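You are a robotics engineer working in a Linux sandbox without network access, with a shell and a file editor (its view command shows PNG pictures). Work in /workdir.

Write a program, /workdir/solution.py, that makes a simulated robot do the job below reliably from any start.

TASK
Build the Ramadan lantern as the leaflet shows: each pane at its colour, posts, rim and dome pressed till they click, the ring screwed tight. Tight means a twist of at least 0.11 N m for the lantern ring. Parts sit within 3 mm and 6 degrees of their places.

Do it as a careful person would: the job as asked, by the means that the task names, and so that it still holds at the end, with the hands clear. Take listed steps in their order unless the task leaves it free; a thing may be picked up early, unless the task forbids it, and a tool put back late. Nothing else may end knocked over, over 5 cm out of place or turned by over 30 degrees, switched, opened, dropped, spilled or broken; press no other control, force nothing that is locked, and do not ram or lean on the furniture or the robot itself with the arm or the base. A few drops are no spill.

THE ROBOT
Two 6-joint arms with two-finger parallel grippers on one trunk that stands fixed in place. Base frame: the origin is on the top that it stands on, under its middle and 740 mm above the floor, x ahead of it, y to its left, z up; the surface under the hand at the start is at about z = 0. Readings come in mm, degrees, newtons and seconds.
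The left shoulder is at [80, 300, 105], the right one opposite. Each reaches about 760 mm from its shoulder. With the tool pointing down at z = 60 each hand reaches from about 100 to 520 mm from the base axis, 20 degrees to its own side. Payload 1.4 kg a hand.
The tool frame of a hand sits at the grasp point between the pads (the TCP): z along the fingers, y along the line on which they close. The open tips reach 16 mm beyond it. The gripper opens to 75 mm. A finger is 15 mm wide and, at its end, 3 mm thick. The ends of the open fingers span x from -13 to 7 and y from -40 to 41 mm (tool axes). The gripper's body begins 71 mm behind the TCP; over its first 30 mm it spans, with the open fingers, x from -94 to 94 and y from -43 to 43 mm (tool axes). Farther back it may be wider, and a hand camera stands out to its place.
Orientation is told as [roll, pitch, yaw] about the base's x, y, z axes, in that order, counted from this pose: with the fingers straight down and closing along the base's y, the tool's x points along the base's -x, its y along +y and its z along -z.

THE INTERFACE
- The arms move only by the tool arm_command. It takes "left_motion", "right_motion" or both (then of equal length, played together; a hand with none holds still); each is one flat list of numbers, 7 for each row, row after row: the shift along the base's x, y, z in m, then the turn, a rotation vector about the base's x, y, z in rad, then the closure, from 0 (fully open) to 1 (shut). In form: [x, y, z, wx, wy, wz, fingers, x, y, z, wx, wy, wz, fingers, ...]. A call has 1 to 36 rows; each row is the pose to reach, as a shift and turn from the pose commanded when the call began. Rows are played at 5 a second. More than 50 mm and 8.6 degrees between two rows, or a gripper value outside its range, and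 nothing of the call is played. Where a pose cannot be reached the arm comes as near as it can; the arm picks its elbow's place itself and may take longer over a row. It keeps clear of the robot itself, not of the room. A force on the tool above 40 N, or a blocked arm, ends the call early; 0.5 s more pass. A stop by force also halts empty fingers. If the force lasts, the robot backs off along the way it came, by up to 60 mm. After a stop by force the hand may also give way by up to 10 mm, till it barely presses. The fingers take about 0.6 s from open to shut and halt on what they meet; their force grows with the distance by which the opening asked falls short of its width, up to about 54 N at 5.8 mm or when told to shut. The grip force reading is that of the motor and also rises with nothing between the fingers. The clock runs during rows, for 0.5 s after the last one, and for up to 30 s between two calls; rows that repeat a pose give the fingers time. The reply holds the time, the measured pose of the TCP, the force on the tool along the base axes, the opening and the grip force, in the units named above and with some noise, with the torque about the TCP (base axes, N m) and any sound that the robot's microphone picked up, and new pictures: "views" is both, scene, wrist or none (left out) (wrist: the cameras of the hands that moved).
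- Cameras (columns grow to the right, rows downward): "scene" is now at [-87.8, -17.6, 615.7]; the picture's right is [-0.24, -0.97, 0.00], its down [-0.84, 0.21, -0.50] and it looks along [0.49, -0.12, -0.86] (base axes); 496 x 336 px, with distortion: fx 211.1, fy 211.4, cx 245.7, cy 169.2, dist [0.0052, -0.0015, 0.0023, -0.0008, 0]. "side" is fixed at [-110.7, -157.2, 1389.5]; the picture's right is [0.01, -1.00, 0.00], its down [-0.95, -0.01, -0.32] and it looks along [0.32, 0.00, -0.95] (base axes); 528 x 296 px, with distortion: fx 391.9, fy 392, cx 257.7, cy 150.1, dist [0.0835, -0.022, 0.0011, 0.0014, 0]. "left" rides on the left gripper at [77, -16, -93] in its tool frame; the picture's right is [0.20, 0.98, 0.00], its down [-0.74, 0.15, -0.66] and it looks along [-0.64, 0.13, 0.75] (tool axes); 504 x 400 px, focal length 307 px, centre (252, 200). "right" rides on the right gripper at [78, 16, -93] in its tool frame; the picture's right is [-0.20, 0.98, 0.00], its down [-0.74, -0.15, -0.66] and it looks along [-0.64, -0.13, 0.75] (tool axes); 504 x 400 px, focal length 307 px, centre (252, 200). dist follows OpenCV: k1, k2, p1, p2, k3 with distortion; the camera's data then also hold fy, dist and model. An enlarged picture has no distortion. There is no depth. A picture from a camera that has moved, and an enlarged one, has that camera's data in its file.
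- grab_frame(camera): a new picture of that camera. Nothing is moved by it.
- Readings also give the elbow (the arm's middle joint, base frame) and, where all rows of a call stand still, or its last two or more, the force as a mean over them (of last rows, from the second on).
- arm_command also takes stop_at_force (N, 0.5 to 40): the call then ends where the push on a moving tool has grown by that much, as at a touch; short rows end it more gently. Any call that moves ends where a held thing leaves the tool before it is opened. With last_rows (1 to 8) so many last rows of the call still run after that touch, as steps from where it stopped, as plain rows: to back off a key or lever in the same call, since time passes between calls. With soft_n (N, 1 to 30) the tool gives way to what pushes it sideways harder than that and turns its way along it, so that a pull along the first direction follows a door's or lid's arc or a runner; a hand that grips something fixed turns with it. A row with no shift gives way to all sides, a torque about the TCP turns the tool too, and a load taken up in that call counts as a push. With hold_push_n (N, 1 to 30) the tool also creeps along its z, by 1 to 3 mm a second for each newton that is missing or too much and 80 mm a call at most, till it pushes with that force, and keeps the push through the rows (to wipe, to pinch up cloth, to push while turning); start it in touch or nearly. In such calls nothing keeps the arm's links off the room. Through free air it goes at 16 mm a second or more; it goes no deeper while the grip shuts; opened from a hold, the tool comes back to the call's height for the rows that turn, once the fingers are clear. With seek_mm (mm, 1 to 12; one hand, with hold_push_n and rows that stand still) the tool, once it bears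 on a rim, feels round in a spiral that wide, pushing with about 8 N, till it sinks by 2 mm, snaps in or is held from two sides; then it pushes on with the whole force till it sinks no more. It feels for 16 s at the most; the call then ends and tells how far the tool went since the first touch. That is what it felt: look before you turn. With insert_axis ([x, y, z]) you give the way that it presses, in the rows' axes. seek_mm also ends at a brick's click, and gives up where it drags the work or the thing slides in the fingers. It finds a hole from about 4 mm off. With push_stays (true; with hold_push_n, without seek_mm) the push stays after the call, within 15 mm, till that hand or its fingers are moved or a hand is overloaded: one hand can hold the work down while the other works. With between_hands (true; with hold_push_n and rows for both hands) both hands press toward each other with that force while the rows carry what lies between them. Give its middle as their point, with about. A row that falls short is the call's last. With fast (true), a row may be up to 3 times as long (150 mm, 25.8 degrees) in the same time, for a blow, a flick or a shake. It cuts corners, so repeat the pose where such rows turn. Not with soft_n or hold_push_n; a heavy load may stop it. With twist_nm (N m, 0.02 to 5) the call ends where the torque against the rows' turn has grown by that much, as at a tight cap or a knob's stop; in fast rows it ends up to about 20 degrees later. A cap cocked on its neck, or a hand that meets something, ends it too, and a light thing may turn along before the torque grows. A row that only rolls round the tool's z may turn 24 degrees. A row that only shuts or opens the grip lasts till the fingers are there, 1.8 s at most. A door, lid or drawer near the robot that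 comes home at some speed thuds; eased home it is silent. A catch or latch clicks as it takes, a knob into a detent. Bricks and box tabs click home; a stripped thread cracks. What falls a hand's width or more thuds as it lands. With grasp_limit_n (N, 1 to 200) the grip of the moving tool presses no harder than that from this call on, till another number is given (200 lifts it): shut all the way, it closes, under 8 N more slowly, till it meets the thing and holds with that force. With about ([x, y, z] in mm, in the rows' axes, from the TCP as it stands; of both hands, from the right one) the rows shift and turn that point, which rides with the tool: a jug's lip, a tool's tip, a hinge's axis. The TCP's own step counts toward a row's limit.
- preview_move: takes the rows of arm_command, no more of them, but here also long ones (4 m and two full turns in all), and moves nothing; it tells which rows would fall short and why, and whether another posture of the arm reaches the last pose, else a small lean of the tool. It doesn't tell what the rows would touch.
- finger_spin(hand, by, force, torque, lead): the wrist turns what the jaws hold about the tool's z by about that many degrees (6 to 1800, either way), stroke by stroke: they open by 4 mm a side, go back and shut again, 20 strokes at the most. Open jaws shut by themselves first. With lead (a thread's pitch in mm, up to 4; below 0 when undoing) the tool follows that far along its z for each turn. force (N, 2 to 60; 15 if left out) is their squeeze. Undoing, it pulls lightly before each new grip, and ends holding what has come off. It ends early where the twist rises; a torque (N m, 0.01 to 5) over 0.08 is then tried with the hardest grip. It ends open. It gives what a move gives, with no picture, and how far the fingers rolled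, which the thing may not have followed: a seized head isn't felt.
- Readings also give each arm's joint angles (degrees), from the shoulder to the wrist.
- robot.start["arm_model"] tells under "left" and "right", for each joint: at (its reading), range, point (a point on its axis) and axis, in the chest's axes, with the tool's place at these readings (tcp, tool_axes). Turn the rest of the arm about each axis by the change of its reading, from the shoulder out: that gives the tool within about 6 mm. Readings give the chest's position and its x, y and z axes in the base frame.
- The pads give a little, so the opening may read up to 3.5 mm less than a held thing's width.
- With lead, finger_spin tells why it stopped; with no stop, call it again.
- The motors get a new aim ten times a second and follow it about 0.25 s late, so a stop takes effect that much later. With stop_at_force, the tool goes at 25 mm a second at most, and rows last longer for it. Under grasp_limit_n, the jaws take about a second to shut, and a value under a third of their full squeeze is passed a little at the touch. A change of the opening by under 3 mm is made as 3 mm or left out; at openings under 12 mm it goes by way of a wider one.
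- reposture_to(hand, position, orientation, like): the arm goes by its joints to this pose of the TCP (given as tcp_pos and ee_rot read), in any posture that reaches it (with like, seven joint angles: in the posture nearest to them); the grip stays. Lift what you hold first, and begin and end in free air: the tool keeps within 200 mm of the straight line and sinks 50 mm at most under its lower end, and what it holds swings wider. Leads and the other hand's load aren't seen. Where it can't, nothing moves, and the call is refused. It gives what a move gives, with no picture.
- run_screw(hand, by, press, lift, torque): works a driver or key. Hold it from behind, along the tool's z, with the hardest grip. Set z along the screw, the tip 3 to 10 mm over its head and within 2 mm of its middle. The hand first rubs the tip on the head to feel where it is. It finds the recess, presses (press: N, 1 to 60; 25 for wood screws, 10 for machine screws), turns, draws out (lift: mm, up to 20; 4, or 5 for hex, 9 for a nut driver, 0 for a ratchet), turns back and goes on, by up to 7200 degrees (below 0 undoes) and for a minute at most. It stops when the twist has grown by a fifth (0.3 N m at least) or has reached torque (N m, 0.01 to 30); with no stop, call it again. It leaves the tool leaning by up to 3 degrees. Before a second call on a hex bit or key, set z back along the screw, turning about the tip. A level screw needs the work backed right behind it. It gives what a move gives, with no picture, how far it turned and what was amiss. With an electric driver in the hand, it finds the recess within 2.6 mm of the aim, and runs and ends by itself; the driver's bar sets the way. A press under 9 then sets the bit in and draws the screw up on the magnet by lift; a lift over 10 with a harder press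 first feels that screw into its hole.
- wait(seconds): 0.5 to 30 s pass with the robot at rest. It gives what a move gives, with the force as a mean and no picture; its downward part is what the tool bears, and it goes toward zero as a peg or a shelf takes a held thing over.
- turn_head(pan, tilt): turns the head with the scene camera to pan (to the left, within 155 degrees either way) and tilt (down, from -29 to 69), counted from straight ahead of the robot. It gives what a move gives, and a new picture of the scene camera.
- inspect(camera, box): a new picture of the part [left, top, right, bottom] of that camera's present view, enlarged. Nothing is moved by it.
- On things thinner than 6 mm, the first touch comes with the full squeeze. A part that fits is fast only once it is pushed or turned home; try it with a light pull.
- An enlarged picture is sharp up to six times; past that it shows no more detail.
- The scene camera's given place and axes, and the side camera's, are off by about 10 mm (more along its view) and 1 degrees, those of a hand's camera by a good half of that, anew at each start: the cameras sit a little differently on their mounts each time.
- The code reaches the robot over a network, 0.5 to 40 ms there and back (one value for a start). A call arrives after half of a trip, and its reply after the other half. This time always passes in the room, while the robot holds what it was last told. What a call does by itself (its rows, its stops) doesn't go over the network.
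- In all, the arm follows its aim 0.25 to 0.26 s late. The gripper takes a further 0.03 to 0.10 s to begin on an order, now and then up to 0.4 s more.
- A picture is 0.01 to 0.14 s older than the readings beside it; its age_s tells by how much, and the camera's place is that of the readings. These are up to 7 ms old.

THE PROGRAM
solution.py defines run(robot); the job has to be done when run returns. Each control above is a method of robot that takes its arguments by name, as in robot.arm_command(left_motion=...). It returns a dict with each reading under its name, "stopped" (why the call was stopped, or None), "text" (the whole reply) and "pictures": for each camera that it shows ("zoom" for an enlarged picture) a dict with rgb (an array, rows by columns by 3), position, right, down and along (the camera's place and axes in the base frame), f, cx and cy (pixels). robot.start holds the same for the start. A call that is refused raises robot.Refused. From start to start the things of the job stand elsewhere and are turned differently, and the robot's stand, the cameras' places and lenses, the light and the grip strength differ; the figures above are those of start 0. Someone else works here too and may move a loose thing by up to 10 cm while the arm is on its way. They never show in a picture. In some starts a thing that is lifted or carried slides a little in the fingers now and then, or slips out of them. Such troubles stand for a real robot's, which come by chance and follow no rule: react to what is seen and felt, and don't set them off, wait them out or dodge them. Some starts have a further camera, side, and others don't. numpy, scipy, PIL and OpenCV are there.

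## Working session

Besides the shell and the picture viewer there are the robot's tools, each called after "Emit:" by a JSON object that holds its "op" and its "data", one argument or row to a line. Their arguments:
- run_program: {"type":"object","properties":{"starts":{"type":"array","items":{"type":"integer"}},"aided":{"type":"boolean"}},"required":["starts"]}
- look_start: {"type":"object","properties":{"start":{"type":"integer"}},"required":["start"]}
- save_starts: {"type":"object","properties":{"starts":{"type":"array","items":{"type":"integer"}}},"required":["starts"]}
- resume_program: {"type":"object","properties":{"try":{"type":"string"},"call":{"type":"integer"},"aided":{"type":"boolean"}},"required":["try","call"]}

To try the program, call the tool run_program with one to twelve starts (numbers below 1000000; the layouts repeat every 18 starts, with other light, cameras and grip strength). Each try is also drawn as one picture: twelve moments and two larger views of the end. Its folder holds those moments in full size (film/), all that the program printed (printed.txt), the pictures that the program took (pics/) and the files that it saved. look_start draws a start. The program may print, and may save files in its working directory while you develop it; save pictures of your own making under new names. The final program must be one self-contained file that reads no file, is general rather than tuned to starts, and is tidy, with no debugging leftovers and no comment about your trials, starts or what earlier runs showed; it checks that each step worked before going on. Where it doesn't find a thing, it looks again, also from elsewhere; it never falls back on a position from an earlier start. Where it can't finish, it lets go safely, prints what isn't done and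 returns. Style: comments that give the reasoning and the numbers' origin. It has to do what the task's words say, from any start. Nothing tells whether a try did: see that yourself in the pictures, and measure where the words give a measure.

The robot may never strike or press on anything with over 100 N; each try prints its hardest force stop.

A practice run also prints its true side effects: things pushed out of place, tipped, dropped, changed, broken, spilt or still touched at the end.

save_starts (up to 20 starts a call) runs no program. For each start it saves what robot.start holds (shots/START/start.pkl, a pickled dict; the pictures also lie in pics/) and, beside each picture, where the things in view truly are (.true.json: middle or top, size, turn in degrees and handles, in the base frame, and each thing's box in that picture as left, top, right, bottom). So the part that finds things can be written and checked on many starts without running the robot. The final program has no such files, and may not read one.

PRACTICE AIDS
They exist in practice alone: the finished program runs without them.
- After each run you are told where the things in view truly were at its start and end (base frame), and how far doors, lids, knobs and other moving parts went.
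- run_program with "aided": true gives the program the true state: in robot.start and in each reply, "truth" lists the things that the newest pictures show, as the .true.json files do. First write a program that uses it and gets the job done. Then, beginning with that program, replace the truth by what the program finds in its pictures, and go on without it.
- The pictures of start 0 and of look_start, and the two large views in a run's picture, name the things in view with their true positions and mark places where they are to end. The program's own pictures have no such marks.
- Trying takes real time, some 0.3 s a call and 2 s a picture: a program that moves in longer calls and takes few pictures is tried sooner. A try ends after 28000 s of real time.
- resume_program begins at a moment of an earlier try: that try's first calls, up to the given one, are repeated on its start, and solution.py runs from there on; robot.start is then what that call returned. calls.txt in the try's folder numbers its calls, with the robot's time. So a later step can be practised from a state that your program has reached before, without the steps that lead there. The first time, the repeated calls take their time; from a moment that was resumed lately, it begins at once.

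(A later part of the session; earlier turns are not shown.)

```bash
cd /workdir; sed -n 301,570p dev/steps.py; cat dev/main.py
```

```text
        if press(arm, seat, (9,), apply(inv(arm.grip), (3, 0, 12))) or -3.5 < offset(arm, seat)[2] < 4.5:
            break
    let_go(arm, 12)
    confirm(arm if rim.clicked else press_collar(cell, rim), rim)


def set_dome(cell, dome):
    arm, seat = fetch(cell, dome, 20)
    bring(arm, shifted(z=20) @ seat)
    any(press(arm, seat, (12, 20, 27, 34)) for _ in pecks(arm, shifted(z=COLLAR_TOP - RIM_PLATE) @ seat))
    leave(arm, 17)


def set_crown(cell, crown):
    arm, seat = fetch(cell, crown, 30)
    crown.model = crown_model(False)
    bring(arm, shifted(z=30) @ seat)
    any(lower(arm, seat, 2) for _ in pecks(arm, shifted(z=STUD_TOP - KNOB_TOP) @ seat))
    leave(arm, 16)


def turning_range(arm, ring, grasp, opening):
    """The middle and the width (degrees) of the widest range through which the arm can turn this grasp on the stud."""
    yaws = np.arange(0, 360, 5)
    poses = arm.cell.base.T @ shifted(z=5) @ ring.place @ rz(yaws) @ grasp
    ok = ease(arm, poses, opening, [ring]) + 0.03 * np.abs(ik(arm.hand, poses)[:, 5]) > 9
    runs = [np.cumprod(np.roll(ok, -k)).sum() for k in range(len(yaws))]
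    return yaws[np.argmax(runs)] + 2.5 * (max(runs) - 1), 5.0 * (max(runs) - 1)


def set_ring(cell, ring):
    """Hold the ring by its nut, bear on the stud with it and turn till the thread has caught."""
    arm, _ = fetch(cell, ring, 15, rz(np.arange(0, 360, 10)))
    middle, width = turning_range(arm, ring, inv(arm.grip), arm.width)
    note('range', middle, width)
    start, sweep = ring.place @ rz(middle + min(40, width / 2)), min(80, width)
    entry = shifted(z=RING_ENTRY) @ start
    bring(arm, shifted(z=20) @ start)
    for _ in range(6):
        hover(arm, shifted(z=2.5) @ entry)
        arm.line(tool_for(arm, shifted(z=-3) @ entry), step=1.5, touching=True)
        arm.line(tool_for(arm, shifted(z=-3) @ entry), step=0.5, push=downward(arm, 3), touching=True)
        measure(arm, ring)
        off = offset(arm, start)
        note('on stud', off, arm.force)
        if norm(off[:2]) < 1.8:
            for turned in np.linspace(0, sweep, 5)[1:]:
                way = [tool_for(arm, shifted(z=off[2] - 1) @ start @ rz(-a)) for a in (turned - sweep / 8, turned)]
                arm.line(*way, step=6, push=downward(arm, 3), touching=True)
            note('turned', offset(arm, start))
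        arm.relax()
        # The arm is so soft here that a pull of 1.5 N lifts a ring that has not caught by over 5 mm.
        before = offset(arm, start)[2]
        arm.line(shifted(z=2) @ arm.T, step=1, push=downward(arm, -1.5), touching=True)
        rise = offset(arm, start)[2] - before
        measure(arm, ring)
        off = offset(arm, start)
        note('pulled', rise, off, arm.force)
        arm.relax()
        if rise < 2.5 and norm(off[:2]) < 2.5 and off[2] < RING_ENTRY - 0.5:
            ring.seat = shifted(z=RING_ENTRY - 3) @ start @ rz(off[5])
            return leave(arm, 15)
        arm.line(shifted(z=max(RING_ENTRY + 5 - off[2], 1)) @ arm.T, step=3)
    raise Trouble("the ring's thread does not catch")


def tighten(cell, ring):
    """Screw the ring down in quarter turns, taking its loop by the faces and by the edges in turn."""
    def tool(yaw):
        return cell.base.T @ shifted(z=height) @ ring.place @ rz(yaw) @ grasp

    def sweep(first, last, **options):
        arm.line(*[tool(yaw) for yaw in np.linspace(first, last, int(abs(first - last) / 8) + 2)[1:]], rest=0, **options)

    def hand_yaw():
        return end + wrap(heading((inv(cell.base.T @ ring.place) @ arm.T @ inv(grasp))[:, 0]) - end)

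    def twist():
        return arm.torque[2] + np.cross(arm.T[:3, 3] - ring.T[:3, 3], arm.force)[2] / 1000

    def creep():
        """Go on in small steps. The reading is up to 0.1 N m too high, and rises by 0.016 N m a degree once the
        ring is seated; so 5 degrees past a steady 0.15 N m, the twist is between 0.13 and 0.25 N m."""
        first, firm = hand_yaw(), 0
        for yaw in np.arange(first - 1.5, max(first - 25, end - 4), -1.5):
            arm.line(tool(yaw), step=3, touching=True)
            firm = firm + 1 if twist() >= 0.15 else 0
            note('creep', yaw, hand_yaw(), twist(), arm.width)
            if arm.width < arm.held_width - 0.5:        # the loop is working its way out of the pads
                return firm > 0
            if firm == 2:
                arm.line(tool(yaw - 5), step=3, touching=True)
                note('final', hand_yaw(), twist(), arm.width)
                return True
        return False

    grasp = held_at((0, 0, RING_LOOP), 60, (0, 0, 10))
    arm = max(cell.arms.values(), key=lambda arm: turning_range(arm, ring, grasp, 60)[1])
    end = turning_range(arm, ring, grasp, 60)[0] - 50
    note('range', arm.hand, turning_range(arm, ring, grasp, 60))
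    seat = inv(ring.place) @ ring.seat
    height, yaw = seat[2, 3], heading(seat[:, 0])
    arm.closure = 1 - 60 / FULL_OPENING
    arm.travel(approach(tool(end + 45), 40))
    for stroke in range(48):        # the thread has under 7 turns of 1 mm
        if stroke % 3 == 0:
            found = measure(arm, ring, 0 if stroke else 4)
            if not found.good(0.4):
                ring.holder = None
                raise Trouble('the ring is not seen on its stud')
            seat = inv(cell.base.T @ ring.place) @ found.T
            # Each picture tells the height to 1.5 mm only, but the thread tells exactly how it changes.
            height, yaw = height + (seat[2, 3] - height) / min(2 + stroke / 3, 5), heading(seat[:, 0])
        begin = end + 8 + (yaw - end - 8) % 90
        if stroke:
            sweep(hand_yaw(), begin, step=14)
        else:
            arm.line(approach(tool(begin), 40), tool(begin))
        arm.fingers(0)
        note('stroke', stroke, height, yaw, begin - end, arm.width, apply(arm.T, (0, 0, 10)) - apply(tool(begin), (0, 0, 10)))
        ring.holder = None
        arm.hold(ring, inv(arm.T) @ cell.base.T @ shifted(z=height) @ ring.place @ rz(yaw))
        try:
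            if not (2 < arm.width < 8 or 33 < arm.width < 39):
                raise Trouble('the fingers missed the ring')
            try:
                sweep(begin, end, step=14 if height > 2.5 else 7, touching=True, twist_nm=0.12,
                      push=downward(arm, 1.5 if height > 5 else 0))
                resists = twist() >= 0.15
            except Stopped:
                resists = True
            note('   end', hand_yaw() - end, twist(), arm.force, arm.width, resists)
            tight = resists and creep() and height < 3
            if arm.push.any():
                arm.relax(1)
        finally:
            turned = begin - hand_yaw()
            height, yaw, arm.held = height - turned / 360, yaw - turned, None
            cell.set_in(ring, cell.base, shifted(z=height) @ ring.place @ rz(yaw))
            arm.fingers(60)
        if tight:
            with contextlib.suppress(Trouble):
                sweep(hand_yaw(), end + 45, step=14)
                arm.line(approach(arm.T, 40))
            return
    raise Trouble('the ring does not get tight')


# ---------------------------------------------------------------- the job

class Part(Thing):
    """A part of the lantern: its place on the base, the step that sets it there, and how it is taken.

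    The spare holds are only for moving it on the table."""

    def __init__(self, name, model, turns, place, step, hold, spare=(), clicks=False, rests=(np.eye(4),)):
        super().__init__(name, model, turns=turns, rests=rests)
        self.place, self.step, self.hold, self.spare, self.clicks = place, step, hold, list(spare), clicks


def make_parts():
    """All parts in the leaflet's order. The more upright the hand, the stiffer the arm, hence the cost of a tilt."""
    def hold(poses, tilts, *sizes):
        tilts = np.array(tilts, float)
        return Hold(poses(tilts), 0.4 * np.abs(tilts), *sizes)

    rim_foot = BASE_TOP + POST_HEIGHT
    crown_foot = rim_foot + RIM_PLATE + KNOB_TOP
    # Close to a wall there is room for the gripper's body only if the hand leans sideways.
    leans, tilts = np.meshgrid((0, -10, 10, -15, 15, -20, 20, -25, 25), np.arange(0, 51, 10))
    candle = Hold(shifted(z=47) @ rx(leans) @ held_at((0, 0, 0), tilts), 0.3 * tilts + 0.5 * np.abs(leans), 33, 22)
    pane = hold(lambda t: held_at((0, 0, PANE_HEIGHT - 12), t), (15, 20, 25, 30, 35, 40, 50), 22, 4)
    post = hold(lambda t: on_axis(POST_HEIGHT, t, 2.8), (10, 15, 20, 25, 30, 35, 42, 50), 9, 4.6, 2.0)      # by its pin
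    rim = hold(lambda t: np.array([held_at((0, side * COLLAR_OUT, RIM_PLATE + 1.5), t, (7, 0, TIP)) for side in (1, -1)]),
               (10, 20, 30, 40), 16, 2.5)       # by a wall of its collar
    dome = hold(lambda t: rz([0, 20, 40])[:, None] @ on_axis(63, t), (25, 30, 35, 40, 45), 44, 23.8)       # by its knob
    crown = hold(lambda t: on_axis(2.5, t), (30, 35, 40, 45), 54, 34)
    nut = hold(lambda t: rz(90) @ held_at((0, 0, 6), 90 - t, (2.5, 0, 12.5)), (0, 5, 10, 15, 20), 36, 22.4)
    return [
        Part('candle', CANDLE, 24, shifted(z=WELL_FLOOR), set_candle, candle),
        *[Part('pane', pane_model('glass'), 2, None, set_pane, pane) for _ in range(6)],
        *[Part('post', POST, 24, rz(60 * k) @ shifted(PIN_OUT, 0, BASE_TOP), set_post, post, clicks=True) for k in range(6)],
        Part('rim', RIM, 6, shifted(z=rim_foot), set_rim, rim, clicks=True),
        Part('dome', dome_model(), 6, shifted(z=rim_foot + RIM_PLATE), set_dome, dome,
             [hold(lambda t: rz([0, 30])[:, None] @ on_axis(65, t), (-10, 0, 12), 44, 23.8)], clicks=True),
        Part('crown', crown_model(True), 24, shifted(z=crown_foot), set_crown, crown, [hold(lambda t: on_axis(3.5, t), (-10, 0, 15), 50, 34)]),
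        Part('ring', ring_model(), 2, shifted(z=crown_foot + CROWN_HEIGHT), set_ring, nut,
             [hold(lambda t: shifted(z=6) @ rx(102) @ rz([90, -90])[:, None] @ held_at((0, 0, 0), t, (1, 0, 11)), (-15, 0, 15, 30), 36, 22.4)], rests=[rx(-102)])]


def survey_room(cell, base):
    """Find the walls and the base, and by the base the errors of the arms and cameras."""
    cell.lens['scene'] = cell.call('turn_head', pan=0, tilt=52)['pictures']['scene']
    views = head_views(cell)
    find_room(cell, views, cell.leaflet, 20.0)
    locate(cell, base, views)
    calibrate(cell, 5)


def survey_table(cell, base):
    """Find all the rest, and which pane belongs in which slot."""
    views = head_views(cell)
    find_room(cell, views, cell.leaflet, 2.0)
    for thing in cell.racks + sorted((p for p in cell.parts if p.holder is None), key=lambda p: -p.radius):
        locate(cell, thing, views)
        thing.home = thing.T
    cell.park()
    marks = read_marks(cell)
    for pane, slot in zip(cell.parts_in(cell.racks[0]), match_panes(cell, cell.racks[0], marks)):
        pane.name, pane.model = marks[slot] + ' pane', pane_model(marks[slot])
        pane.place = rz(60 * slot + 30) @ shifted(SLOT_OUT, 0, WELL_FLOOR) @ rz(90)
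    base.model, cell.floor = base_model(marks), 0.0


def set_part(cell, part):
    cell.fitting = part
    if part.holder is not cell.base:
        check_table(cell)
        part.step(cell, part)
    if part.step is set_ring:
        tighten(cell, part)


def furnish(cell):
    cell.parts, cell.leaflet = make_parts(), Thing('leaflet', LEAFLET)
    cell.racks = [Thing('pane rack', PANE_RACK), Thing('post rack', POST_RACK)]
    cell.things += cell.parts + cell.racks + [cell.leaflet]
    for rack, step in zip(cell.racks, (set_pane, set_post)):
        for part, y in zip([p for p in cell.parts if p.step is step], RACK_PLACES):
            part.holder, part.seat = rack, shifted(0, y, RACK_FLOOR)


def in_order(cell):
    """The parts in the leaflet's order. Of panes and posts the far places come first, so that none hides the next one.

    The posts are taken from right to left: the one nearest the leaflet may need its rack pulled, by one of the others."""
    def nearness(place):
        return -norm(apply(cell.base.T, place[:3, 3]) - cell.left.shoulder)

    posts = cell.parts_in(cell.racks[1])
    for post, place in zip(sorted(posts, key=lambda p: p.T[1, 3]), sorted((p.place for p in posts), key=nearness)):
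        post.place = place
    steps = [part.step for part in cell.parts]
    return sorted(cell.parts, key=lambda p: (steps.index(p.step), nearness(p.place)))


def build(cell):
    for arm in cell.arms.values():      # the fingertips may begin just between the tops of the panes
        with contextlib.suppress(Trouble):
            arm.line(shifted(z=20) @ arm.T @ ry(-6))
    for step in (survey_room, survey_table, set_base):
        persist(cell, cell.base, step)
    for part in in_order(cell):
        persist(cell, part, set_part)


def clear_hands(cell):
    for arm in cell.arms.values():
        with contextlib.suppress(Trouble):
            if arm.held:
                recover(cell, arm.held)
            if arm.held:
                put_down(arm, shifted(*free_spots(cell, arm.held, arm, 1)[0]) @ arm.held.resting(arm.held.T))
        with contextlib.suppress(Trouble):
            arm.park()


def run(robot):
    cell = Cell(robot)
    furnish(cell)
    try:
        build(cell)
        print('The lantern is built.')
    except Trouble as trouble:
        missing = [part.name for part in cell.parts if part.holder is not cell.base]
        print('Giving up: %s. Not done: %s.' % (trouble, ', '.join(missing + ['tightening the ring'])))
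    clear_hands(cell)
```

```bash
cd /workdir; cat dev/arm.py dev/cell.py
```

```text
# ---------------------------------------------------------------- driving a soft arm
# Both figures were read off the arm: the stiffness from how far it trails under a known push, the
# friction from how far a command has to reverse before a joint follows.

STIFFNESS = np.array([80.0, 80, 80, 10, 10, 10])        # N m per rad
FRICTION = np.array([0.3, 0.5, 0.55, 0.45, 0.42, 0.35])     # degrees
# What is wrong with an arm's readings, as first guess and spread: each joint's offset and play
# (degrees), its flex (degrees per N m), and the camera's seat (mm, degrees).
ERRORS = np.r_[[0.0] * 6, [0.13] * 6, [0, 0.07, 0.03, 0.4, 0.6, 0], [0.0] * 6]
SPREAD = np.r_[[1.5] * 3, [3.0] * 3, [0.08] * 6, [0.01, 0.04, 0.04, 0.2, 0.2, 0.2], [6.0] * 3, [1.0] * 3]
MASSES = ((1, 1.2, (0, 0, 170)), (2, 0.9, (-50, 0, 140)), (3, 0.45, (0, 0, 60)), (5, 0.9, (-35, 0, -110)))


def torques(hand, q, link, point, force):
    """The torque (N m) at each joint from a force (N) on a point of this link."""
    frames = links(hand, q)
    at = frames[link] @ np.r_[point, 1.0]
    return np.stack([np.sum(f[..., :3, axis] * np.cross(at[..., :3] - f[..., :3, 3], force), -1) * (j <= link)
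                     for j, (f, axis) in enumerate(zip(frames[:5] + frames[4:5], (2, 1, 1, 1, 0, 2)))], -1) / 1000


def weight_torques(hand, q):
    return sum(torques(hand, q, link, point, -9.81 * mass * Z) for link, mass, point in MASSES)


def misreading(errors, lag, load):
    """True minus read joint angles; lag (-1 to 1) tells to which side each joint's play is taken up."""
    return errors[:6] - errors[6:12] * lag + errors[12:18] * load


def camera_pose(pic):
    return pose(Rot.from_matrix(np.array([pic['right'], pic['down'], pic['along']]).T).as_matrix(), pic['position'])


class Arm:
    """One arm. All poses and joint angles that go in or come out are true ones, not readings."""

    def __init__(self, cell, hand):
        self.cell, self.hand, self.other = cell, hand, None
        self.errors, self.slack = ERRORS.copy(), 20.0
        self.lag, self.side, self.sag, self.free_sag = np.zeros((4, 6))
        self.closure, self.push, self.shoulder = 0.0, np.zeros(6), np.array([60, 300 * SIDE[hand], 0])
        self.held = self.grip = self.held_width = None      # what it holds, the pose of that in the tool, the opening
        self.balked = np.zeros((0, 6))      # postures beyond which it would not go
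        self.take(cell.robot.start)
        self.aim = fk(hand, self.q)
        self.mount = inv(self.aim) @ camera_pose(cell.robot.start['pictures'][hand])

    def take(self, reply):
        roll, pitch, yaw = reply[self.hand + '_ee_rot']
        self.q = ik(self.hand, shifted(*reply[self.hand + '_tcp_pos']) @ rz(yaw) @ ry(pitch) @ rx(roll) @ DOWN)
        self.width = float(reply[self.hand + '_width'])
        self.force, self.torque = (np.array(reply.get(self.hand + key, np.zeros(3)), float) for key in ('_contact_force', '_ft_torque'))

    @property
    def joints(self):
        return self.q + misreading(self.errors, self.lag, weight_torques(self.hand, self.q) - self.push)

    @property
    def T(self):
        return fk(self.hand, self.joints)

    def camera(self, joints, errors=None):
        return fk(self.hand, joints) @ self.mount @ small((self.errors if errors is None else errors)[18:])

    def margin(self, joints):
        return margin(joints - self.errors[:6])

    def hold(self, thing, grip):
        self.held, self.grip, self.held_width = thing, grip, self.width

    def load(self):
        return np.c_[apply(self.grip, self.held.skin), np.zeros(len(self.held.skin))] if self.held else None

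    def balls(self, joints):
        centres, radii = arm_balls(self.hand, joints, self.width, self.load())
        return centres[0], radii + self.slack

    def torques(self, wrench, point=(0, 0, 0)):
        """The joint torques that put this force (N) and moment (N m), in base axes, on a point of the tool."""
        force, moment = np.asarray(wrench[:3], float), np.asarray(wrench[3:], float)
        moment = moment + np.cross(self.T[:3, :3] @ point, force) / 1000
        return np.r_[force / 1000, moment] @ jacobian(self.hand, self.joints)

    def wrench(self, point=(0, 0, 0)):
        """The force and moment that the joints' springs now put on a point of the tool, beyond their friction."""
        lead = ik(self.hand, self.aim) - self.q - self.sag - FRICTION * self.side
        return np.linalg.solve(np.array([self.torques(w, point) for w in np.eye(6)]).T, np.radians(lead) * STIFFNESS)

    def relax(self, rows=4, push=np.zeros(6)):
        """Take the push off, or down to this one, where the tool stands."""
        self.follow([self.joints] * rows, push=np.linspace(self.push, push, rows + 1)[1:], touching=True)

    def follow(self, path, push=0.0, rest=2, touching=False, leeway=0.8, **options):
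        """Play a path of postures, one to a row.

        The command runs ahead of each joint by its friction and by the sag that was last seen in free air.
        push holds joint torques to exert, for all rows or for each: it is asked for as a lead on the springs."""
        path = np.atleast_2d(path)
        push = np.broadcast_to(push, path.shape)
        sides = [self.side]
        for step in np.diff(np.vstack([self.joints, path]), axis=0):
            sides.append(np.clip(sides[-1] + step / 0.08, -1, 1))
        sides = np.array(sides[1:])
        reads = path - misreading(self.errors, sides, weight_torques(self.hand, path) - push)
        orders = reads + FRICTION * sides + self.sag + np.degrees(push / STIFFNESS)
        orders = np.clip(orders, LIMITS[:, 0] + 0.5, LIMITS[:, 1] - 0.5)
        rows = [ik(self.hand, self.aim)]
        for order in orders:
            parts = int(stride(self.hand, np.array([rows[-1], order]))[0] / 40) + 1
            rows += list(np.linspace(rows[-1], order, parts + 1)[1:])
        rows = fk(self.hand, np.array(rows[1:] + rows[-1:] * rest))
        before = self.q
        for batch in np.array_split(rows, math.ceil(len(rows) / 36)):
            motion = [float(x) for T in batch for x in
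                      (*(T[:3, 3] - self.aim[:3, 3]) / 1000, *turn_between(self.aim, T), self.closure)]
            reply = self.cell.call('arm_command', **{self.hand + '_motion': motion}, **options)
            self.aim = batch[-1]
            if reply['stopped'] or 'out of reach' in reply['text']:
                # The command has been cut back to somewhere unknown. The force reading tells how far it leads.
                lead = np.degrees(self.torques(-np.r_[self.force, self.torque]) / STIFFNESS) * (not reply['stopped'])
                self.aim, self.push = fk(self.hand, self.q + lead), np.zeros(6)
                if not reply['stopped'] or 'blocked' in reply['stopped'] and not touching:
                    self.balked = np.vstack([self.balked, self.joints])
                raise Stopped('the %s arm fell short: %s' % (self.hand, reply['stopped'] or 'out of reach'))
        # The motors went along the plan, bent so that it ends where they were read; the play trails them.
        went = reads + (self.q - reads[-1]) * np.linspace(0, 1, len(reads) + 1)[1:, None]
        for step in np.diff(np.vstack([before, went]), axis=0):
            self.lag = np.clip(self.lag + step / np.maximum(self.errors[6:12], 0.03), -1, 1)
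        self.side, self.push = sides[-1], push[-1]
        if not touching:
            self.sag = np.clip(orders[-1] - self.q - FRICTION * self.side, self.free_sag - leeway, self.free_sag + leeway)

    def travel(self, goal, parking=False):
        """Go to a posture or pose by a free way, slowly where it is tight and at the way's corners."""
        goal = goal if goal.ndim == 1 else ik(self.hand, goal)
        if self.margin(goal) < 0:
            raise Trouble('the %s arm cannot reach its goal' % self.hand)
        if arms_apart(self, np.linspace(self.joints, goal, 8)[1:]).min() < 25 and not parking:
            self.other.park()
        way, path = route(self, goal), []
        for a, b in zip(way, way[1:]):
            postures, along = leg(self.hand, a, b, 6.0)
            speed = np.minimum(0.6 * clearance(self, postures), 0.7 * np.minimum(along, along[-1] - along))
            rows = np.r_[0, np.cumsum(np.diff(along) / np.clip(speed[1:] + 5, 6, 36))]
            share = np.interp(np.linspace(0, rows[-1], int(rows[-1]) + 2)[1:], rows, np.linspace(0, 1, len(rows)))
            path += list(a + share[:, None] * (b - a))
        self.follow(path, leeway=3.0)
        self.free_sag = self.sag

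    def park(self):
        if np.abs(self.joints - PARKED).max() > 6:
            self.travel(PARKED, parking=True)

    def line(self, *goals, step=5.0, push=0.0, **options):
        """Move the tool straight from pose to pose, so many mm to a row, while the push changes evenly."""
        poses = [self.T]
        for goal in goals:
            start = poses[-1]
            shift, spin = goal[:3, 3] - start[:3, 3], turn_between(start, goal)
            n = int(max(norm(shift), 100 * norm(spin)) / step) + 1
            poses += [pose(turn(spin * k / n) @ start[:3, :3], start[:3, 3] + shift * k / n) for k in range(1, n + 1)]
        path = ik(self.hand, np.array(poses[1:]))
        if self.margin(path).min() < -2:
            raise Trouble('the %s arm cannot follow a straight line there' % self.hand)
        self.follow(path, np.linspace(self.push, np.broadcast_to(push, 6), len(path) + 1)[1:], **options)

    def settle(self, goal, point=(0, 0, 0), within=0.8, tries=3):
        """Correct in free air until this point of the tool is where the goal pose has it."""
        for _ in range(tries):
            if norm(apply(self.T, point) - apply(goal, point)) < within:
                break
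            self.line(goal)

    def fingers(self, opening, **options):
        """Set the opening (mm; 0 is the full squeeze) while the arm's command stays as it is."""
        self.closure = float(np.clip(1 - opening / FULL_OPENING, 0, 1))
        motion = [0.0] * 6 + [self.closure]
        self.cell.call('arm_command', **{self.hand + '_motion': motion}, **options)     # the row waits for the fingers


# ---------------------------------------------------------------- the robot as a whole, and its calibration

MAST = [Piece(None, lathe([(45, 0), (45, 25)], 8), rough=True), Piece(None, block((-22, 22), (-22, 22), (0, 700)), rough=True)]


class Cell:
    """The robot, what it knows of the room, and the pictures by which it has measured its own errors."""

    def __init__(self, robot):
        self.robot, self.things = robot, [Thing('mast', MAST, shifted(-10), 5.0)]
        self.arms = {hand: Arm(self, hand) for hand in SIDE}
        self.left, self.right = self.arms.values()
        self.left.other, self.right.other = self.right, self.left
        self.lens = dict(robot.start['pictures'])
        self.base = Thing('base', base_model(['glass'] * 6), turns=6)
        self.things.append(self.base)
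        self.walls, self.racks, self.parts, self.site = [], [], [], None     # the site is where the base is to stand
        self.fitting = None     # the part that is being built in
        self.floor = 100.0      # until the table has been searched, the hands stay above anything on it
        self.head_error, self.sightings, self.marks = np.zeros(6), [], []

    def obstacles(self):
        return [t for t in self.things + self.walls if t.T is not None and t not in (self.left.held, self.right.held)]

    def nearest_arm(self, thing):
        return min(self.arms.values(), key=lambda arm: norm(thing.T[:3, 3] - arm.shoulder))

    def park(self):
        for arm in self.arms.values():
            arm.park()

    def parts_in(self, holder):
        return [t for t in self.things if t.holder is holder]

    def put(self, thing, T):
        """Note where a thing is; what stands in it goes with it."""
        thing.T = T
        for part in self.parts_in(thing):
            part.T = None if T is None else T @ part.seat

    def set_in(self, part, holder, seat):
        part.holder, part.seat, part.T = holder, seat, holder.T @ seat

    def whole(self, thing):
        """The model of a thing with all that stands in it."""
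        return thing.model + [q.placed(part.seat) for part in self.parts_in(thing) for q in part.model]

    def call(self, control, **arguments):
        try:
            reply = getattr(self.robot, control)(**arguments)
        except self.robot.Refused as refusal:
            raise Trouble('%s was refused: %s' % (control, refusal))
        for arm in self.arms.values() if 'left_tcp_pos' in reply else ():
            arm.take(reply)
            if arm.held:
                arm.held.T = arm.T @ arm.grip
        heard = str(reply.get('heard'))
        if self.fitting and ('snap' in heard or 'pop' in heard):        # a pop is a click coming undone
            self.fitting.clicked = heard.rfind('snap') > heard.rfind('pop')
        return reply

    def camera(self, name):
        if name == 'scene':
            return camera_pose(self.lens[name]) @ small(self.head_error)
        return self.arms[name].camera(self.arms[name].joints)

    def look(self, name, points=None, border=8.0, box=None):
        """A picture from this camera, enlarged (up to six times) so that it just shows the points."""
        lens = self.lens[name]
        size = np.array(lens['rgb'].shape[1::-1])
        if points is not None:
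            d = apply(inv(self.camera(name)), points)
            depth = np.maximum(d[:, 2:], 30.0)
            low = np.clip((lens['f'] * (d[:, :2] - border) / depth).min(0) + (lens['cx'], lens['cy']), 0, size)
            high = np.clip((lens['f'] * (d[:, :2] + border) / depth).max(0) + (lens['cx'], lens['cy']), 0, size)
            half = size * np.clip(((high - low) / size).max(), 1 / 6, 1) / 2
            middle = np.clip((low + high) / 2, half, size - half)
            box = np.r_[middle - half, middle + half]
        box = [int(round(x)) for x in ((0, 0, *size) if box is None else box)]
        pic = self.call('inspect', camera=name, box=box)['pictures']['zoom']
        if name != 'scene':     # the camera's place has more digits than the tool's reading
            arm = self.arms[name]
            arm.q = ik(name, camera_pose(pic) @ inv(arm.mount))
            if arm.held:
                arm.held.T = arm.T @ arm.grip
        blockers = [b for a in self.arms.values()
                    for b in arm_blockers(a.hand, a.joints, a.width)[-1 if a.hand == name else 0:]]
        view = View(pic, self.camera(name), blockers)
        view.name = name
        view.readings = None if name == 'scene' else (arm.q, arm.lag, weight_torques(name, arm.q) - arm.push)
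        return view

    def posed(self, name, readings, errors):
        """Where a camera was at these readings, if the robot has these errors."""
        if name == 'scene':
            return camera_pose(self.lens[name]) @ small(errors[name])
        q, lag, load = readings
        return self.arms[name].camera(q + misreading(errors[name], lag, load), errors[name])

    def sight(self, view, found, mark):
        """Keep a fitted pose for the calibration: that of a numbered flat thing, or (None) of the hand's own fingers."""
        floor = np.r_[[0.3] * 3, [0.001] * 3]
        weights = np.linalg.cholesky(np.linalg.inv(0.3 * found.cov + np.diag(floor ** 2))).T
        self.sightings.append((view.name, view.readings, inv(view.T) @ found.T, weights, mark))

    def calibrate(self):
        """Find the errors of both arms and the head, and the marks' places, that agree best with all sightings."""
        def unpack(x):
            return {'left': x[:24], 'right': x[24:48], 'scene': x[48:54]}, x[54:].reshape(-1, 3)

        def misfit(x, sighting):
            errors, marks = unpack(x)
            name, readings, seen, weights, mark = sighting
            if mark is None:
                off = inv(self.arms[name].mount @ small(errors[name][18:]) @ seen)
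            else:
                off = inv(self.posed(name, readings, errors) @ seen) @ shifted(*marks[mark][:2]) @ rz(marks[mark][2])
            return weights @ (sixes(off) * np.r_[1, 1, 1, np.radians([1, 1, 1])])

        x = np.r_[self.left.errors, self.right.errors, self.head_error, np.ravel(self.marks)]
        guess = np.r_[ERRORS, ERRORS, np.zeros(6), x[54:]]
        spread = np.r_[SPREAD, SPREAD, 8, 8, 15, 1, 1, 1, np.full(len(x) - 54, 1e3)]
        own = {'left': range(24), 'right': range(24, 48), 'scene': range(48, 54)}
        for _ in range(3):
            H, g = np.diag(spread ** -2.0), (guess - x) / spread ** 2
            for sighting in self.sightings:
                mark = sighting[-1]
                used = [*own[sighting[0]], *([] if mark is None else range(54 + 3 * mark, 57 + 3 * mark))]
                r = misfit(x, sighting)
                J = np.array([misfit(x + 1e-3 * np.eye(len(x))[k], sighting) - r for k in used]).T / 1e-3
                trust = 1 / (1 + r @ r / 100) if len(self.sightings) > 8 else 1.0
                H[np.ix_(used, used)] += trust * J.T @ J
                g[used] -= trust * J.T @ r
            x = x + np.linalg.solve(H, g)
        errors, marks = unpack(x)
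        self.left.errors, self.right.errors, self.head_error, self.marks = *errors.values(), list(marks)
        return [norm(misfit(x, sighting)) for sighting in self.sightings]


def measure_fingers(cell, arm):
    """See where the open fingers are in the hand's own camera, which ties that camera to the fingertips."""
    view = cell.look(arm.hand, box=(126, 60, 378, 260))
    view.blockers = []
    model = hand_model(round(arm.width))
    found = fit([view], model, arm.T, 6, 0.5, search=16, reach=5)
    found = fit([view], model, found.T, 3, 0.5)
    if found.good(0.7):
        cell.sight(view, found, None)
    return found.good(0.7)


def calibrate_arm(cell, arm, count):
    """Look at the base from postures as unlike as possible, and learn the arm's errors as the views come in."""
    base, visited, seen, fingers, fresh = cell.base, [arm.joints], 0, False, arm.slack > 0
    arm.closure = 0.0
    for _ in range(2 * count):
        choices = viewpoints(arm, apply(base.T, (0, 0, 20)), (190, 400))
        if seen >= count or not len(choices):
            break
        unlike = cdist(choices, visited).min(1)
        visited.append(choices[np.argmax(unlike) if seen else np.argmin(np.abs(unlike - 30))])
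        try:
            arm.travel(visited[-1])
        except Trouble:
            continue
        fingers = fingers or measure_fingers(cell, arm)
        doubt = 45.0 if fresh and seen < 3 else 15.0
        view, blockers = cell.look(arm.hand, apply(base.T, base.points), doubt), others(cell, base)
        found = fit([view], base.model, base.T, doubt, doubt / 7, doubt, blockers=blockers, reach=7)
        found = fit([view], base.model, found.T, 10, 3, blockers=blockers)
        if found.good(0.55, 80):
            seen += 1
            cell.sight(view, found, len(cell.marks) - 1)
            cell.calibrate()
            base.T = shifted(*cell.marks[-1][:2]) @ rz(cell.marks[-1][2])
        note('calib', arm.hand, arm.joints, found.share, found.count, cell.marks[-1], view=view, items=[(base.model, found.T)])
    if seen < 3 or not fingers:
        raise Trouble('the %s hand cannot be calibrated' % arm.hand)
    arm.slack = 0.0


def calibrate(cell, count):
    """Have all three cameras look at the base where it now stands."""
    base = cell.base
    cell.park()
    found = glance(cell, 'scene', base, search=25, shift=20, tilt=2)
    if not found.good(0.5, 80):
        raise Trouble('the base is not where it was')
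    cell.marks.append(np.r_[base.T[:2, 3], heading(base.T[:, 0])])
    cell.sight(found.view, fit([found.view], base.model, found.T, 10, 2), len(cell.marks) - 1)
    try:
        for arm in cell.arms.values():
            calibrate_arm(cell, arm, count)
    except Trouble:
        # The base may have been moved between two views, which would spoil the sums.
        cell.marks.pop()
        cell.sightings = [s for s in cell.sightings if s[-1] != len(cell.marks)]
        raise
    note('calibrated', np.array(cell.calibrate()), cell.head_error, cell.left.errors[:6], cell.right.errors[:6])
```

```bash
cd /workdir; cat dev/room.py dev/body.py; grep -n "TROUBLE\|=====\|pull\|slide" simruns/10_3/log.txt | cut -c1-160 | tail -50
```

```text
# ---------------------------------------------------------------- things, and keeping clear of them

class Trouble(Exception):
    """A step has not worked."""


class Stopped(Trouble):
    """A move has ended early."""


class Thing:
    """Something in the room: its model, its pose T (None while unknown) and how unsure that is (mm)."""

    def __init__(self, name, model, T=None, slack=0.0, turns=1, rests=(np.eye(4),)):
        self.name, self.model, self.T, self.slack = name, model, T, slack
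        self.alike = rz(np.arange(turns) * 360.0 / turns)       # the turns that leave its shape the same
        self.round = turns > 6
        self.home, self.clicked = None, False      # where it was first seen, and whether it has clicked in
        self.holder = self.seat = None      # the rack or the base that it stands in, and its pose there
        self.points = np.vstack([q.points for q in self.lumps])
        self.middle = (self.points.min(0) + self.points.max(0)) / 2
        self.rests = [self.resting(T) for T in rests]       # the ways that it lies on the table, the usual one first

    @property
    def lumps(self):
        return [q for q in self.model if q.normal is None]

    @property
    def radius(self):
        return np.linalg.norm(apply(self.rests[0], self.points)[:, :2], axis=1).max()

    def resting(self, T):
        """Turned as in T, with its middle over the origin and its lowest point on the table."""
        points = apply(pose(T), self.points)
        return pose(T, -np.r_[(points.min(0) + points.max(0))[:2] / 2, points[:, 2].min()])

    def skin(self):
        """Points about 8 mm apart on its edges, which stand for it while it is carried."""
        ends = np.vstack([q.points[ConvexHull(q.points).simplices[:, :2]] for q in self.lumps])
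        s = np.linspace(0, 1, 15)[:, None, None]
        points = (s * ends[:, 0] + (1 - s) * ends[:, 1]).reshape(-1, 3)
        return points[np.unique(np.round(points / 8), axis=0, return_index=True)[1]]

    def narrow(self, gaps, centres, radii):
        """Lower the gaps of these balls (centres 3 x n) where this thing is nearer than all before it."""
        local = self.T[:3, :3].T @ (centres - self.T[:3, 3:])
        near = np.flatnonzero(box_gap(local, self.points) - radii - self.slack < gaps)
        if len(near):
            local = local[:, near]
            gaps[near] = np.minimum(gaps[near], np.min([q.gap(local) for q in self.lumps], 0) - radii[near] - self.slack)


def table_gaps(cell, spots, ignore=(), enough=110.0):
    """How far each of these spots of the table is from the nearest thing."""
    gaps = np.full(len(spots), enough)
    for thing in cell.obstacles():
        if thing not in ignore:
            thing.narrow(gaps, (spots + 4 * Z).T, np.zeros(len(spots)))
    return gaps


def arms_apart(arm, postures, enough=60.0, parked=False):
    """For each posture, the least gap (mm) to the other arm, as that stands or once it is parked.

    The robot itself keeps its arms up to 25 mm farther apart than these balls would."""
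    centres, radii = arm_balls(arm.hand, postures, arm.width, arm.load())
    gaps = np.full(centres.shape[:2], enough)
    radii = np.broadcast_to(radii * 1.15 + arm.slack + 25, gaps.shape)
    others, sizes = arm.other.balls(PARKED if parked else arm.other.joints)
    cloud = np.r_[others - sizes[:, None], others + sizes[:, None]]
    near = box_gap(centres.reshape(-1, 3).T, cloud).reshape(gaps.shape) - radii < enough
    if near.any():
        gaps[near] = np.minimum((cdist(others, centres[near]) - sizes[:, None]).min(0) - radii[near], enough)
    return gaps.min(1)


def clearance(arm, postures, opening=None, ignore=(), loaded=True, alone=False, enough=45.0):
    """For each posture, the least gap (mm) between this arm, with what it holds, and everything else.

    alone means that the other arm will have been parked by then."""
    centres, radii = arm_balls(arm.hand, postures, arm.width if opening is None else opening, arm.load() if loaded else None)
    count, hand = len(centres), slice(ARM_BALLS, None)
    gaps = np.full(centres.shape[:2], enough)
    # The robot itself refuses poses in which the hand folds too near its own shoulder. It lets the camera come nearer.
    keep_off = radii[hand] + np.r_[-12, np.full(len(radii) - ARM_BALLS - 1, 15)]
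    for k in range(TRUNK_BALLS):
        apart = np.sqrt(np.sum((centres[:, hand] - centres[:, k, None]) ** 2, 2))
        gaps[:, hand] = np.minimum(gaps[:, hand], apart - keep_off - radii[k])
    radii = radii * 1.15 + arm.slack        # the bigger a piece of the arm, the less exactly it is known
    gaps[:, hand] = np.minimum(gaps[:, hand], centres[:, hand, 2] - radii[hand] - arm.cell.floor)
    gaps, centres, radii = gaps.ravel(), centres.reshape(-1, 3).T.copy(), np.tile(radii, count)
    for thing in arm.cell.obstacles():
        if thing not in ignore:
            thing.narrow(gaps, centres, radii)
    return np.minimum(gaps.reshape(count, -1).min(1), arms_apart(arm, postures, enough, alone))


def stride(hand, postures):
    """Length of each step along these postures: that of the TCP, or of a point 300 mm from the turning axis."""
    T = fk(hand, postures)
    cos = (np.einsum('nij,nij->n', T[1:, :3, :3], T[:-1, :3, :3]) - 1) / 2
    return np.maximum(np.linalg.norm(np.diff(T[:, :3, 3], axis=0), axis=1), 300 * np.arccos(np.clip(cos, -1, 1)))


def leg(hand, a, b, step):
    """Postures from a to b, about step mm apart, and how far along each lies."""
    length = stride(hand, np.linspace(a, b, 7)).sum()
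    n = int(length / step) + 2
    return np.linspace(a, b, n), np.linspace(0, length, n)


def route(arm, goal, wanted=22.0):
    """Postures through which the arm gets to the goal, keeping the wanted gap (mm) except near its two ends.

    If the straight way in joint angles is blocked, the shortest way over a cloud of free postures is taken."""
    ends = np.array([arm.joints, goal])
    room = np.minimum(clearance(arm, ends), wanted) - 1.5

    def free(a, b):
        postures, _ = leg(arm.hand, a, b, 10.0)
        away = np.abs(postures[:, None] - ends).max(2)
        return np.all(clearance(arm, postures) > np.minimum((room + 1.2 * away).min(1), wanted))

    if free(*ends):
        return ends
    chance = np.random.default_rng(0)
    for count in (80, 240, 500):
        near = fk(arm.hand, ends[np.arange(count) % 2])
        near[:, :3, 3] += chance.normal((-15, 0, 50), (35, 35, 40), (count, 3)) * chance.uniform(0.3, 1.5, (count, 1))
        near = ik(arm.hand, near)
        between = ends[0] + chance.uniform(0, 1, (count, 1)) * (ends[1] - ends[0]) \
            + chance.normal((0, -12, -5, -8, 0, 0), (15, 15, 15, 20, 12, 15), (count, 6))
        nodes = np.vstack([near, between])
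        nodes = nodes[arm.margin(nodes) > 3]
        nodes = np.vstack([ends, nodes[clearance(arm, nodes) > wanted + 3]])
        length = cdist(nodes * [3, 3, 3, 2, 2, 1], nodes * [3, 3, 3, 2, 2, 1]) + 25
        length[0, 1] = length[1, 0] = np.inf
        known = set()
        for _ in range(300):
            total, before = dijkstra(length, indices=0, return_predecessors=True)
            if np.isinf(total[1]):
                break
            way = [1]
            while way[0]:
                way.insert(0, before[way[0]])
            for i, j in zip(way, way[1:]):
                if (i, j) not in known and not free(nodes[i], nodes[j]):
                    length[i, j] = length[j, i] = np.inf
                    break
                known.add((i, j))
            else:
                return nodes[way]
    if wanted > 8:
        return route(arm, goal, wanted / 2)
    raise Trouble('the %s arm finds no free way' % arm.hand)


def viewpoints(arm, target, distances, count=500, turns=70.0, tilts=(0, 55)):
    """Free postures in which this hand's camera has the target in the clear upper part of its picture."""
    chance = np.random.default_rng(1)
    toward = heading(target - arm.shoulder)
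    T = rz(toward + chance.uniform(-turns, turns, count)) @ ry(-chance.uniform(*tilts, count)) \
        @ rx(chance.uniform(-0.3, 0.3, count) * turns) @ DOWN
    ahead = apply(arm.mount, chance.uniform(*distances, (count, 1)) * unit((0, -0.3, 1)))
    T[:, :3, 3] = target - np.einsum('nij,nj->ni', T[:, :3, :3], ahead)
    postures = ik(arm.hand, T)
    postures = postures[arm.margin(postures) > 5]
    return postures[clearance(arm, postures) > 12] if len(postures) else postures


# ---------------------------------------------------------------- the robot's own shape
# Measured in its pictures, in tool axes. A finger is a right-angled plate: its straight edge faces the
# camera at x = 7, its end is 12 mm wide at z = 16, and its far edge slopes away at about 45 degrees.

TIP = 16.0
FULL_OPENING = 75.0
PARKED = np.array([0, -22, 62, 80, 0, 0.0])     # the hand high up, out of the other's way and of the head's sight of the table
CAMERA = {'left': np.array([77.0, -16.0, -93.0]), 'right': np.array([78.0, 16.0, -93.0])}


@functools.lru_cache(200)
def hand_model(opening):
    end = [(7, 0, TIP), (7, 2.8, TIP), (-4.6, 0, TIP), (-4.6, 2, TIP)]
    pad = [(7, 0, -7.7), (7, 6.85, -7.7), (-20.6, 0, -3), (-20.6, 2, -3)]
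    neck = [(7, 2.4, -30), (7, 14, -30), (-46, 2.4, -30), (-46, 3, -30)]
    root = [(7, 3, -52), (7, 34, -52), (-92, 3, -42), (-92, 20, -52)]
    model = [Piece('dark', [(x, side * (y + opening / 2 + 0.1), z) for x, y, z in points], rough=rough)
             for side in (1, -1) for points, rough in ((end + pad, False), (pad + neck, False), (neck + root, True))]
    return model + [Piece('dark', block((-95, 12), (-43, 43), (-85, -48)), rough=True)]


# The rest of the arm as boxes for the pictures, and as balls (x, y, z, radius) for keeping clear.
LINK_BOXES = [[Piece(None, block(*size), rough=True) for size in sizes] for sizes in (
    [((-40, 42), (-46, 46), (-105, 28))],
    [((-30, 30), (-42, 42), (-20, UPPER + 40))],
    [((-105, 40), (-58, 58), (-45, 90)), ((-100, -20), (-42, 42), (0, FORE + 40))],
    [((-82, 35), (-38, 38), (-30, 112))],
    [],
    [((-76, -12), (-32, 32), (-190, -85))])]
LINK_BALLS = [np.array(balls, float) for balls in (
    [(0, 0, -60, 58), (10, 0, 0, 60)],
    [(0, 0, z, 42) for z in (55, 110, 165, 215)],
    [(0, 0, 0, 58), (-55, 0, 35, 56)] + [(-60, 0, z, 42) for z in (95, 145, 195, 245)],
    [(-54, 0, 30, 37), (-58, 0, 76, 39), (-10, 0, 50, 38)])]
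TRUNK_BALLS, ARM_BALLS = sum(map(len, LINK_BALLS[:2])), sum(map(len, LINK_BALLS))


@functools.lru_cache(200)
def hand_balls(hand, opening):
    """The hand as balls, the camera first."""
    balls = []
    for z, thick, far in ((14.5, 3, -6), (10, 3.8, -10), (4.5, 4.8, -15), (-2, 6, -21), (-10, 8, -28),
                          (-20, 11, -37), (-31, 15, -52), (-44, 24, -92)):
        r = thick / 2
        balls += [(x, side * (opening / 2 + r), z, r) for x in np.linspace(7 - r, far + r, 5) for side in (1, -1)]
    balls += [(x, y, -68, 17) for x in (-78, -54, -30, -5) for y in (-26, 0, 26)]
    balls += [(x, y, -55, 5) for x in (-90, -66, -42, -18, 7) for y in (-38, 38)]
    balls += [(x, y, -55, 5) for x in (-90, 7) for y in (-19, 0, 19)]
    balls += [(x, side * (opening / 2 + 16), -62, 12) for x in (-80, -42, -5) for side in (1, -1)]
    balls += [(-44, 0, z, 32) for z in (-105, -135, -165)]
    y = CAMERA[hand][1]
    return np.array([(85, y, -102, 24), (55, y, -107, 13), (30, y / 2, -110, 13), (5, y / 4, -112, 13)] + balls)


def arm_blockers(hand, q, opening):
    frames = links(hand, q)
    return list(zip(LINK_BOXES, frames)) + [(hand_model(round(opening)), frames[5])]


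def arm_balls(hand, q, opening, load=None):
    """Centres (postures x balls x 3) and radii of the arm, the hand and, last, what it holds."""
    frames = links(hand, np.atleast_2d(q))
    tool = hand_balls(hand, round(opening))
    sets = LINK_BALLS + [tool if load is None else np.vstack([tool, load])]
    centres = [b[:, :3] @ np.swapaxes(T[:, :3, :3], 1, 2) + T[:, None, :3, 3]
               for b, T in zip(sets, frames[:4] + frames[5:])]
    return np.concatenate(centres, 1), np.concatenate([b[:, 3] for b in sets])


92:c108 pull 26 210 -inf 
93:c108 pull 26 240 -inf 
94:c108 pull 26 270 -inf 
95:c108 pull 26 300 -inf 
96:c108 pull 26 330 -inf 
97:c108 pull 36 60 -inf 
98:c108 pull 36 90 -inf 
99:c108 pull 36 120 -inf 
100:c108 pull 36 150 10.87 
101:c108 pull 36 180 13.12 
102:c108 pull 36 210 9.60 
103:c108 pull 36 240 -inf 
104:c108 pull 36 270 -inf 
105:c108 pull 36 300 -inf 
106:c108 slide pane rack left 18.70 [443.2 269.5 0 0 0 4.9] [407.4 266.4 0 0 0 4.9] 
152:c151 ===== set_part red pane 0 186.50 
190:c181 ===== set_part green pane 0 228.30 
228:c209 ===== set_part blue pane 0 258.90 
266:c237 ===== set_part blue pane 0 291.70 
304:c265 ===== set_part green pane 0 321.10 
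342:c294 ===== set_part red pane 0 357.00 
380:c322 ===== set_part post 0 387.20 
389:c330 ===== pull post rack 0 395.60 
390:c330 TROUBLE post rack no hand can take the post pull_rack:1962 < guarded:2432 
391:c330 ===== pull post rack 1 395.60 
393:c332 TROUBLE post rack no hand can take the post pull_rack:1962 < guarded:2432 
394:c332 TROUBLE post no success with the post rack in 2 tries persist:1860 < persist:2438 < make_room:1978 < fetch:2030 < set_post:2058 < set_part:2315 < guard
395:c332 ===== set_part post 1 396.70 
447:c380 ===== set_part post 0 435.00 
454:c385 ===== pull post rack 0 435.00 
455:c385 TROUBLE post rack no hand can take the post pull_rack:1962 < guarded:2432 
456:c385 ===== pull post rack 1 435.00 
458:c388 TROUBLE post rack no hand can take the post pull_rack:1962 < guarded:2432 
459:c388 TROUBLE post no success with the post rack in 2 tries persist:1860 < persist:2438 < make_room:1978 < fetch:2030 < set_post:2058 < set_part:2315 < guard
460:c388 ===== set_part post 1 442.80 
469:c397 ===== pull post rack 0 446.00 
470:c397 TROUBLE post rack no hand can take the post pull_rack:1962 < guarded:2432 
471:c397 ===== pull post rack 1 446.00 
473:c399 TROUBLE post rack no hand can take the post pull_rack:1962 < guarded:2432 
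474:c399 TROUBLE post no success with the post rack in 2 tries persist:1860 < persist:2438 < make_room:1978 < fetch:2030 < set_post:2058 < set_part:2315 < guard
475:c399 ===== set_part post 2 447.90 
484:c408 ===== pull post rack 0 450.90 
485:c408 TROUBLE post rack no hand can take the post pull_rack:1962 < guarded:2432 
486:c408 ===== pull post rack 1 450.90 
488:c410 TROUBLE post rack no hand can take the post pull_rack:1962 < guarded:2432 
489:c410 TROUBLE post no success with the post rack in 2 tries persist:1860 < persist:2438 < make_room:1978 < fetch:2030 < set_post:2058 < set_part:2315 < guard
490:c410 ===== set_part post 3 452.80 
503:c438 TROUBLE post the post is not where it was grab:1563 < fetch:2025 < set_post:2058 < set_part:2315 < guarded:2432 
504:c438 ===== set_part post 4 472.30 
516:c465 TROUBLE post the post is not where it was grab:1563 < fetch:2025 < set_post:2058 < set_part:2315 < guarded:2432 
```

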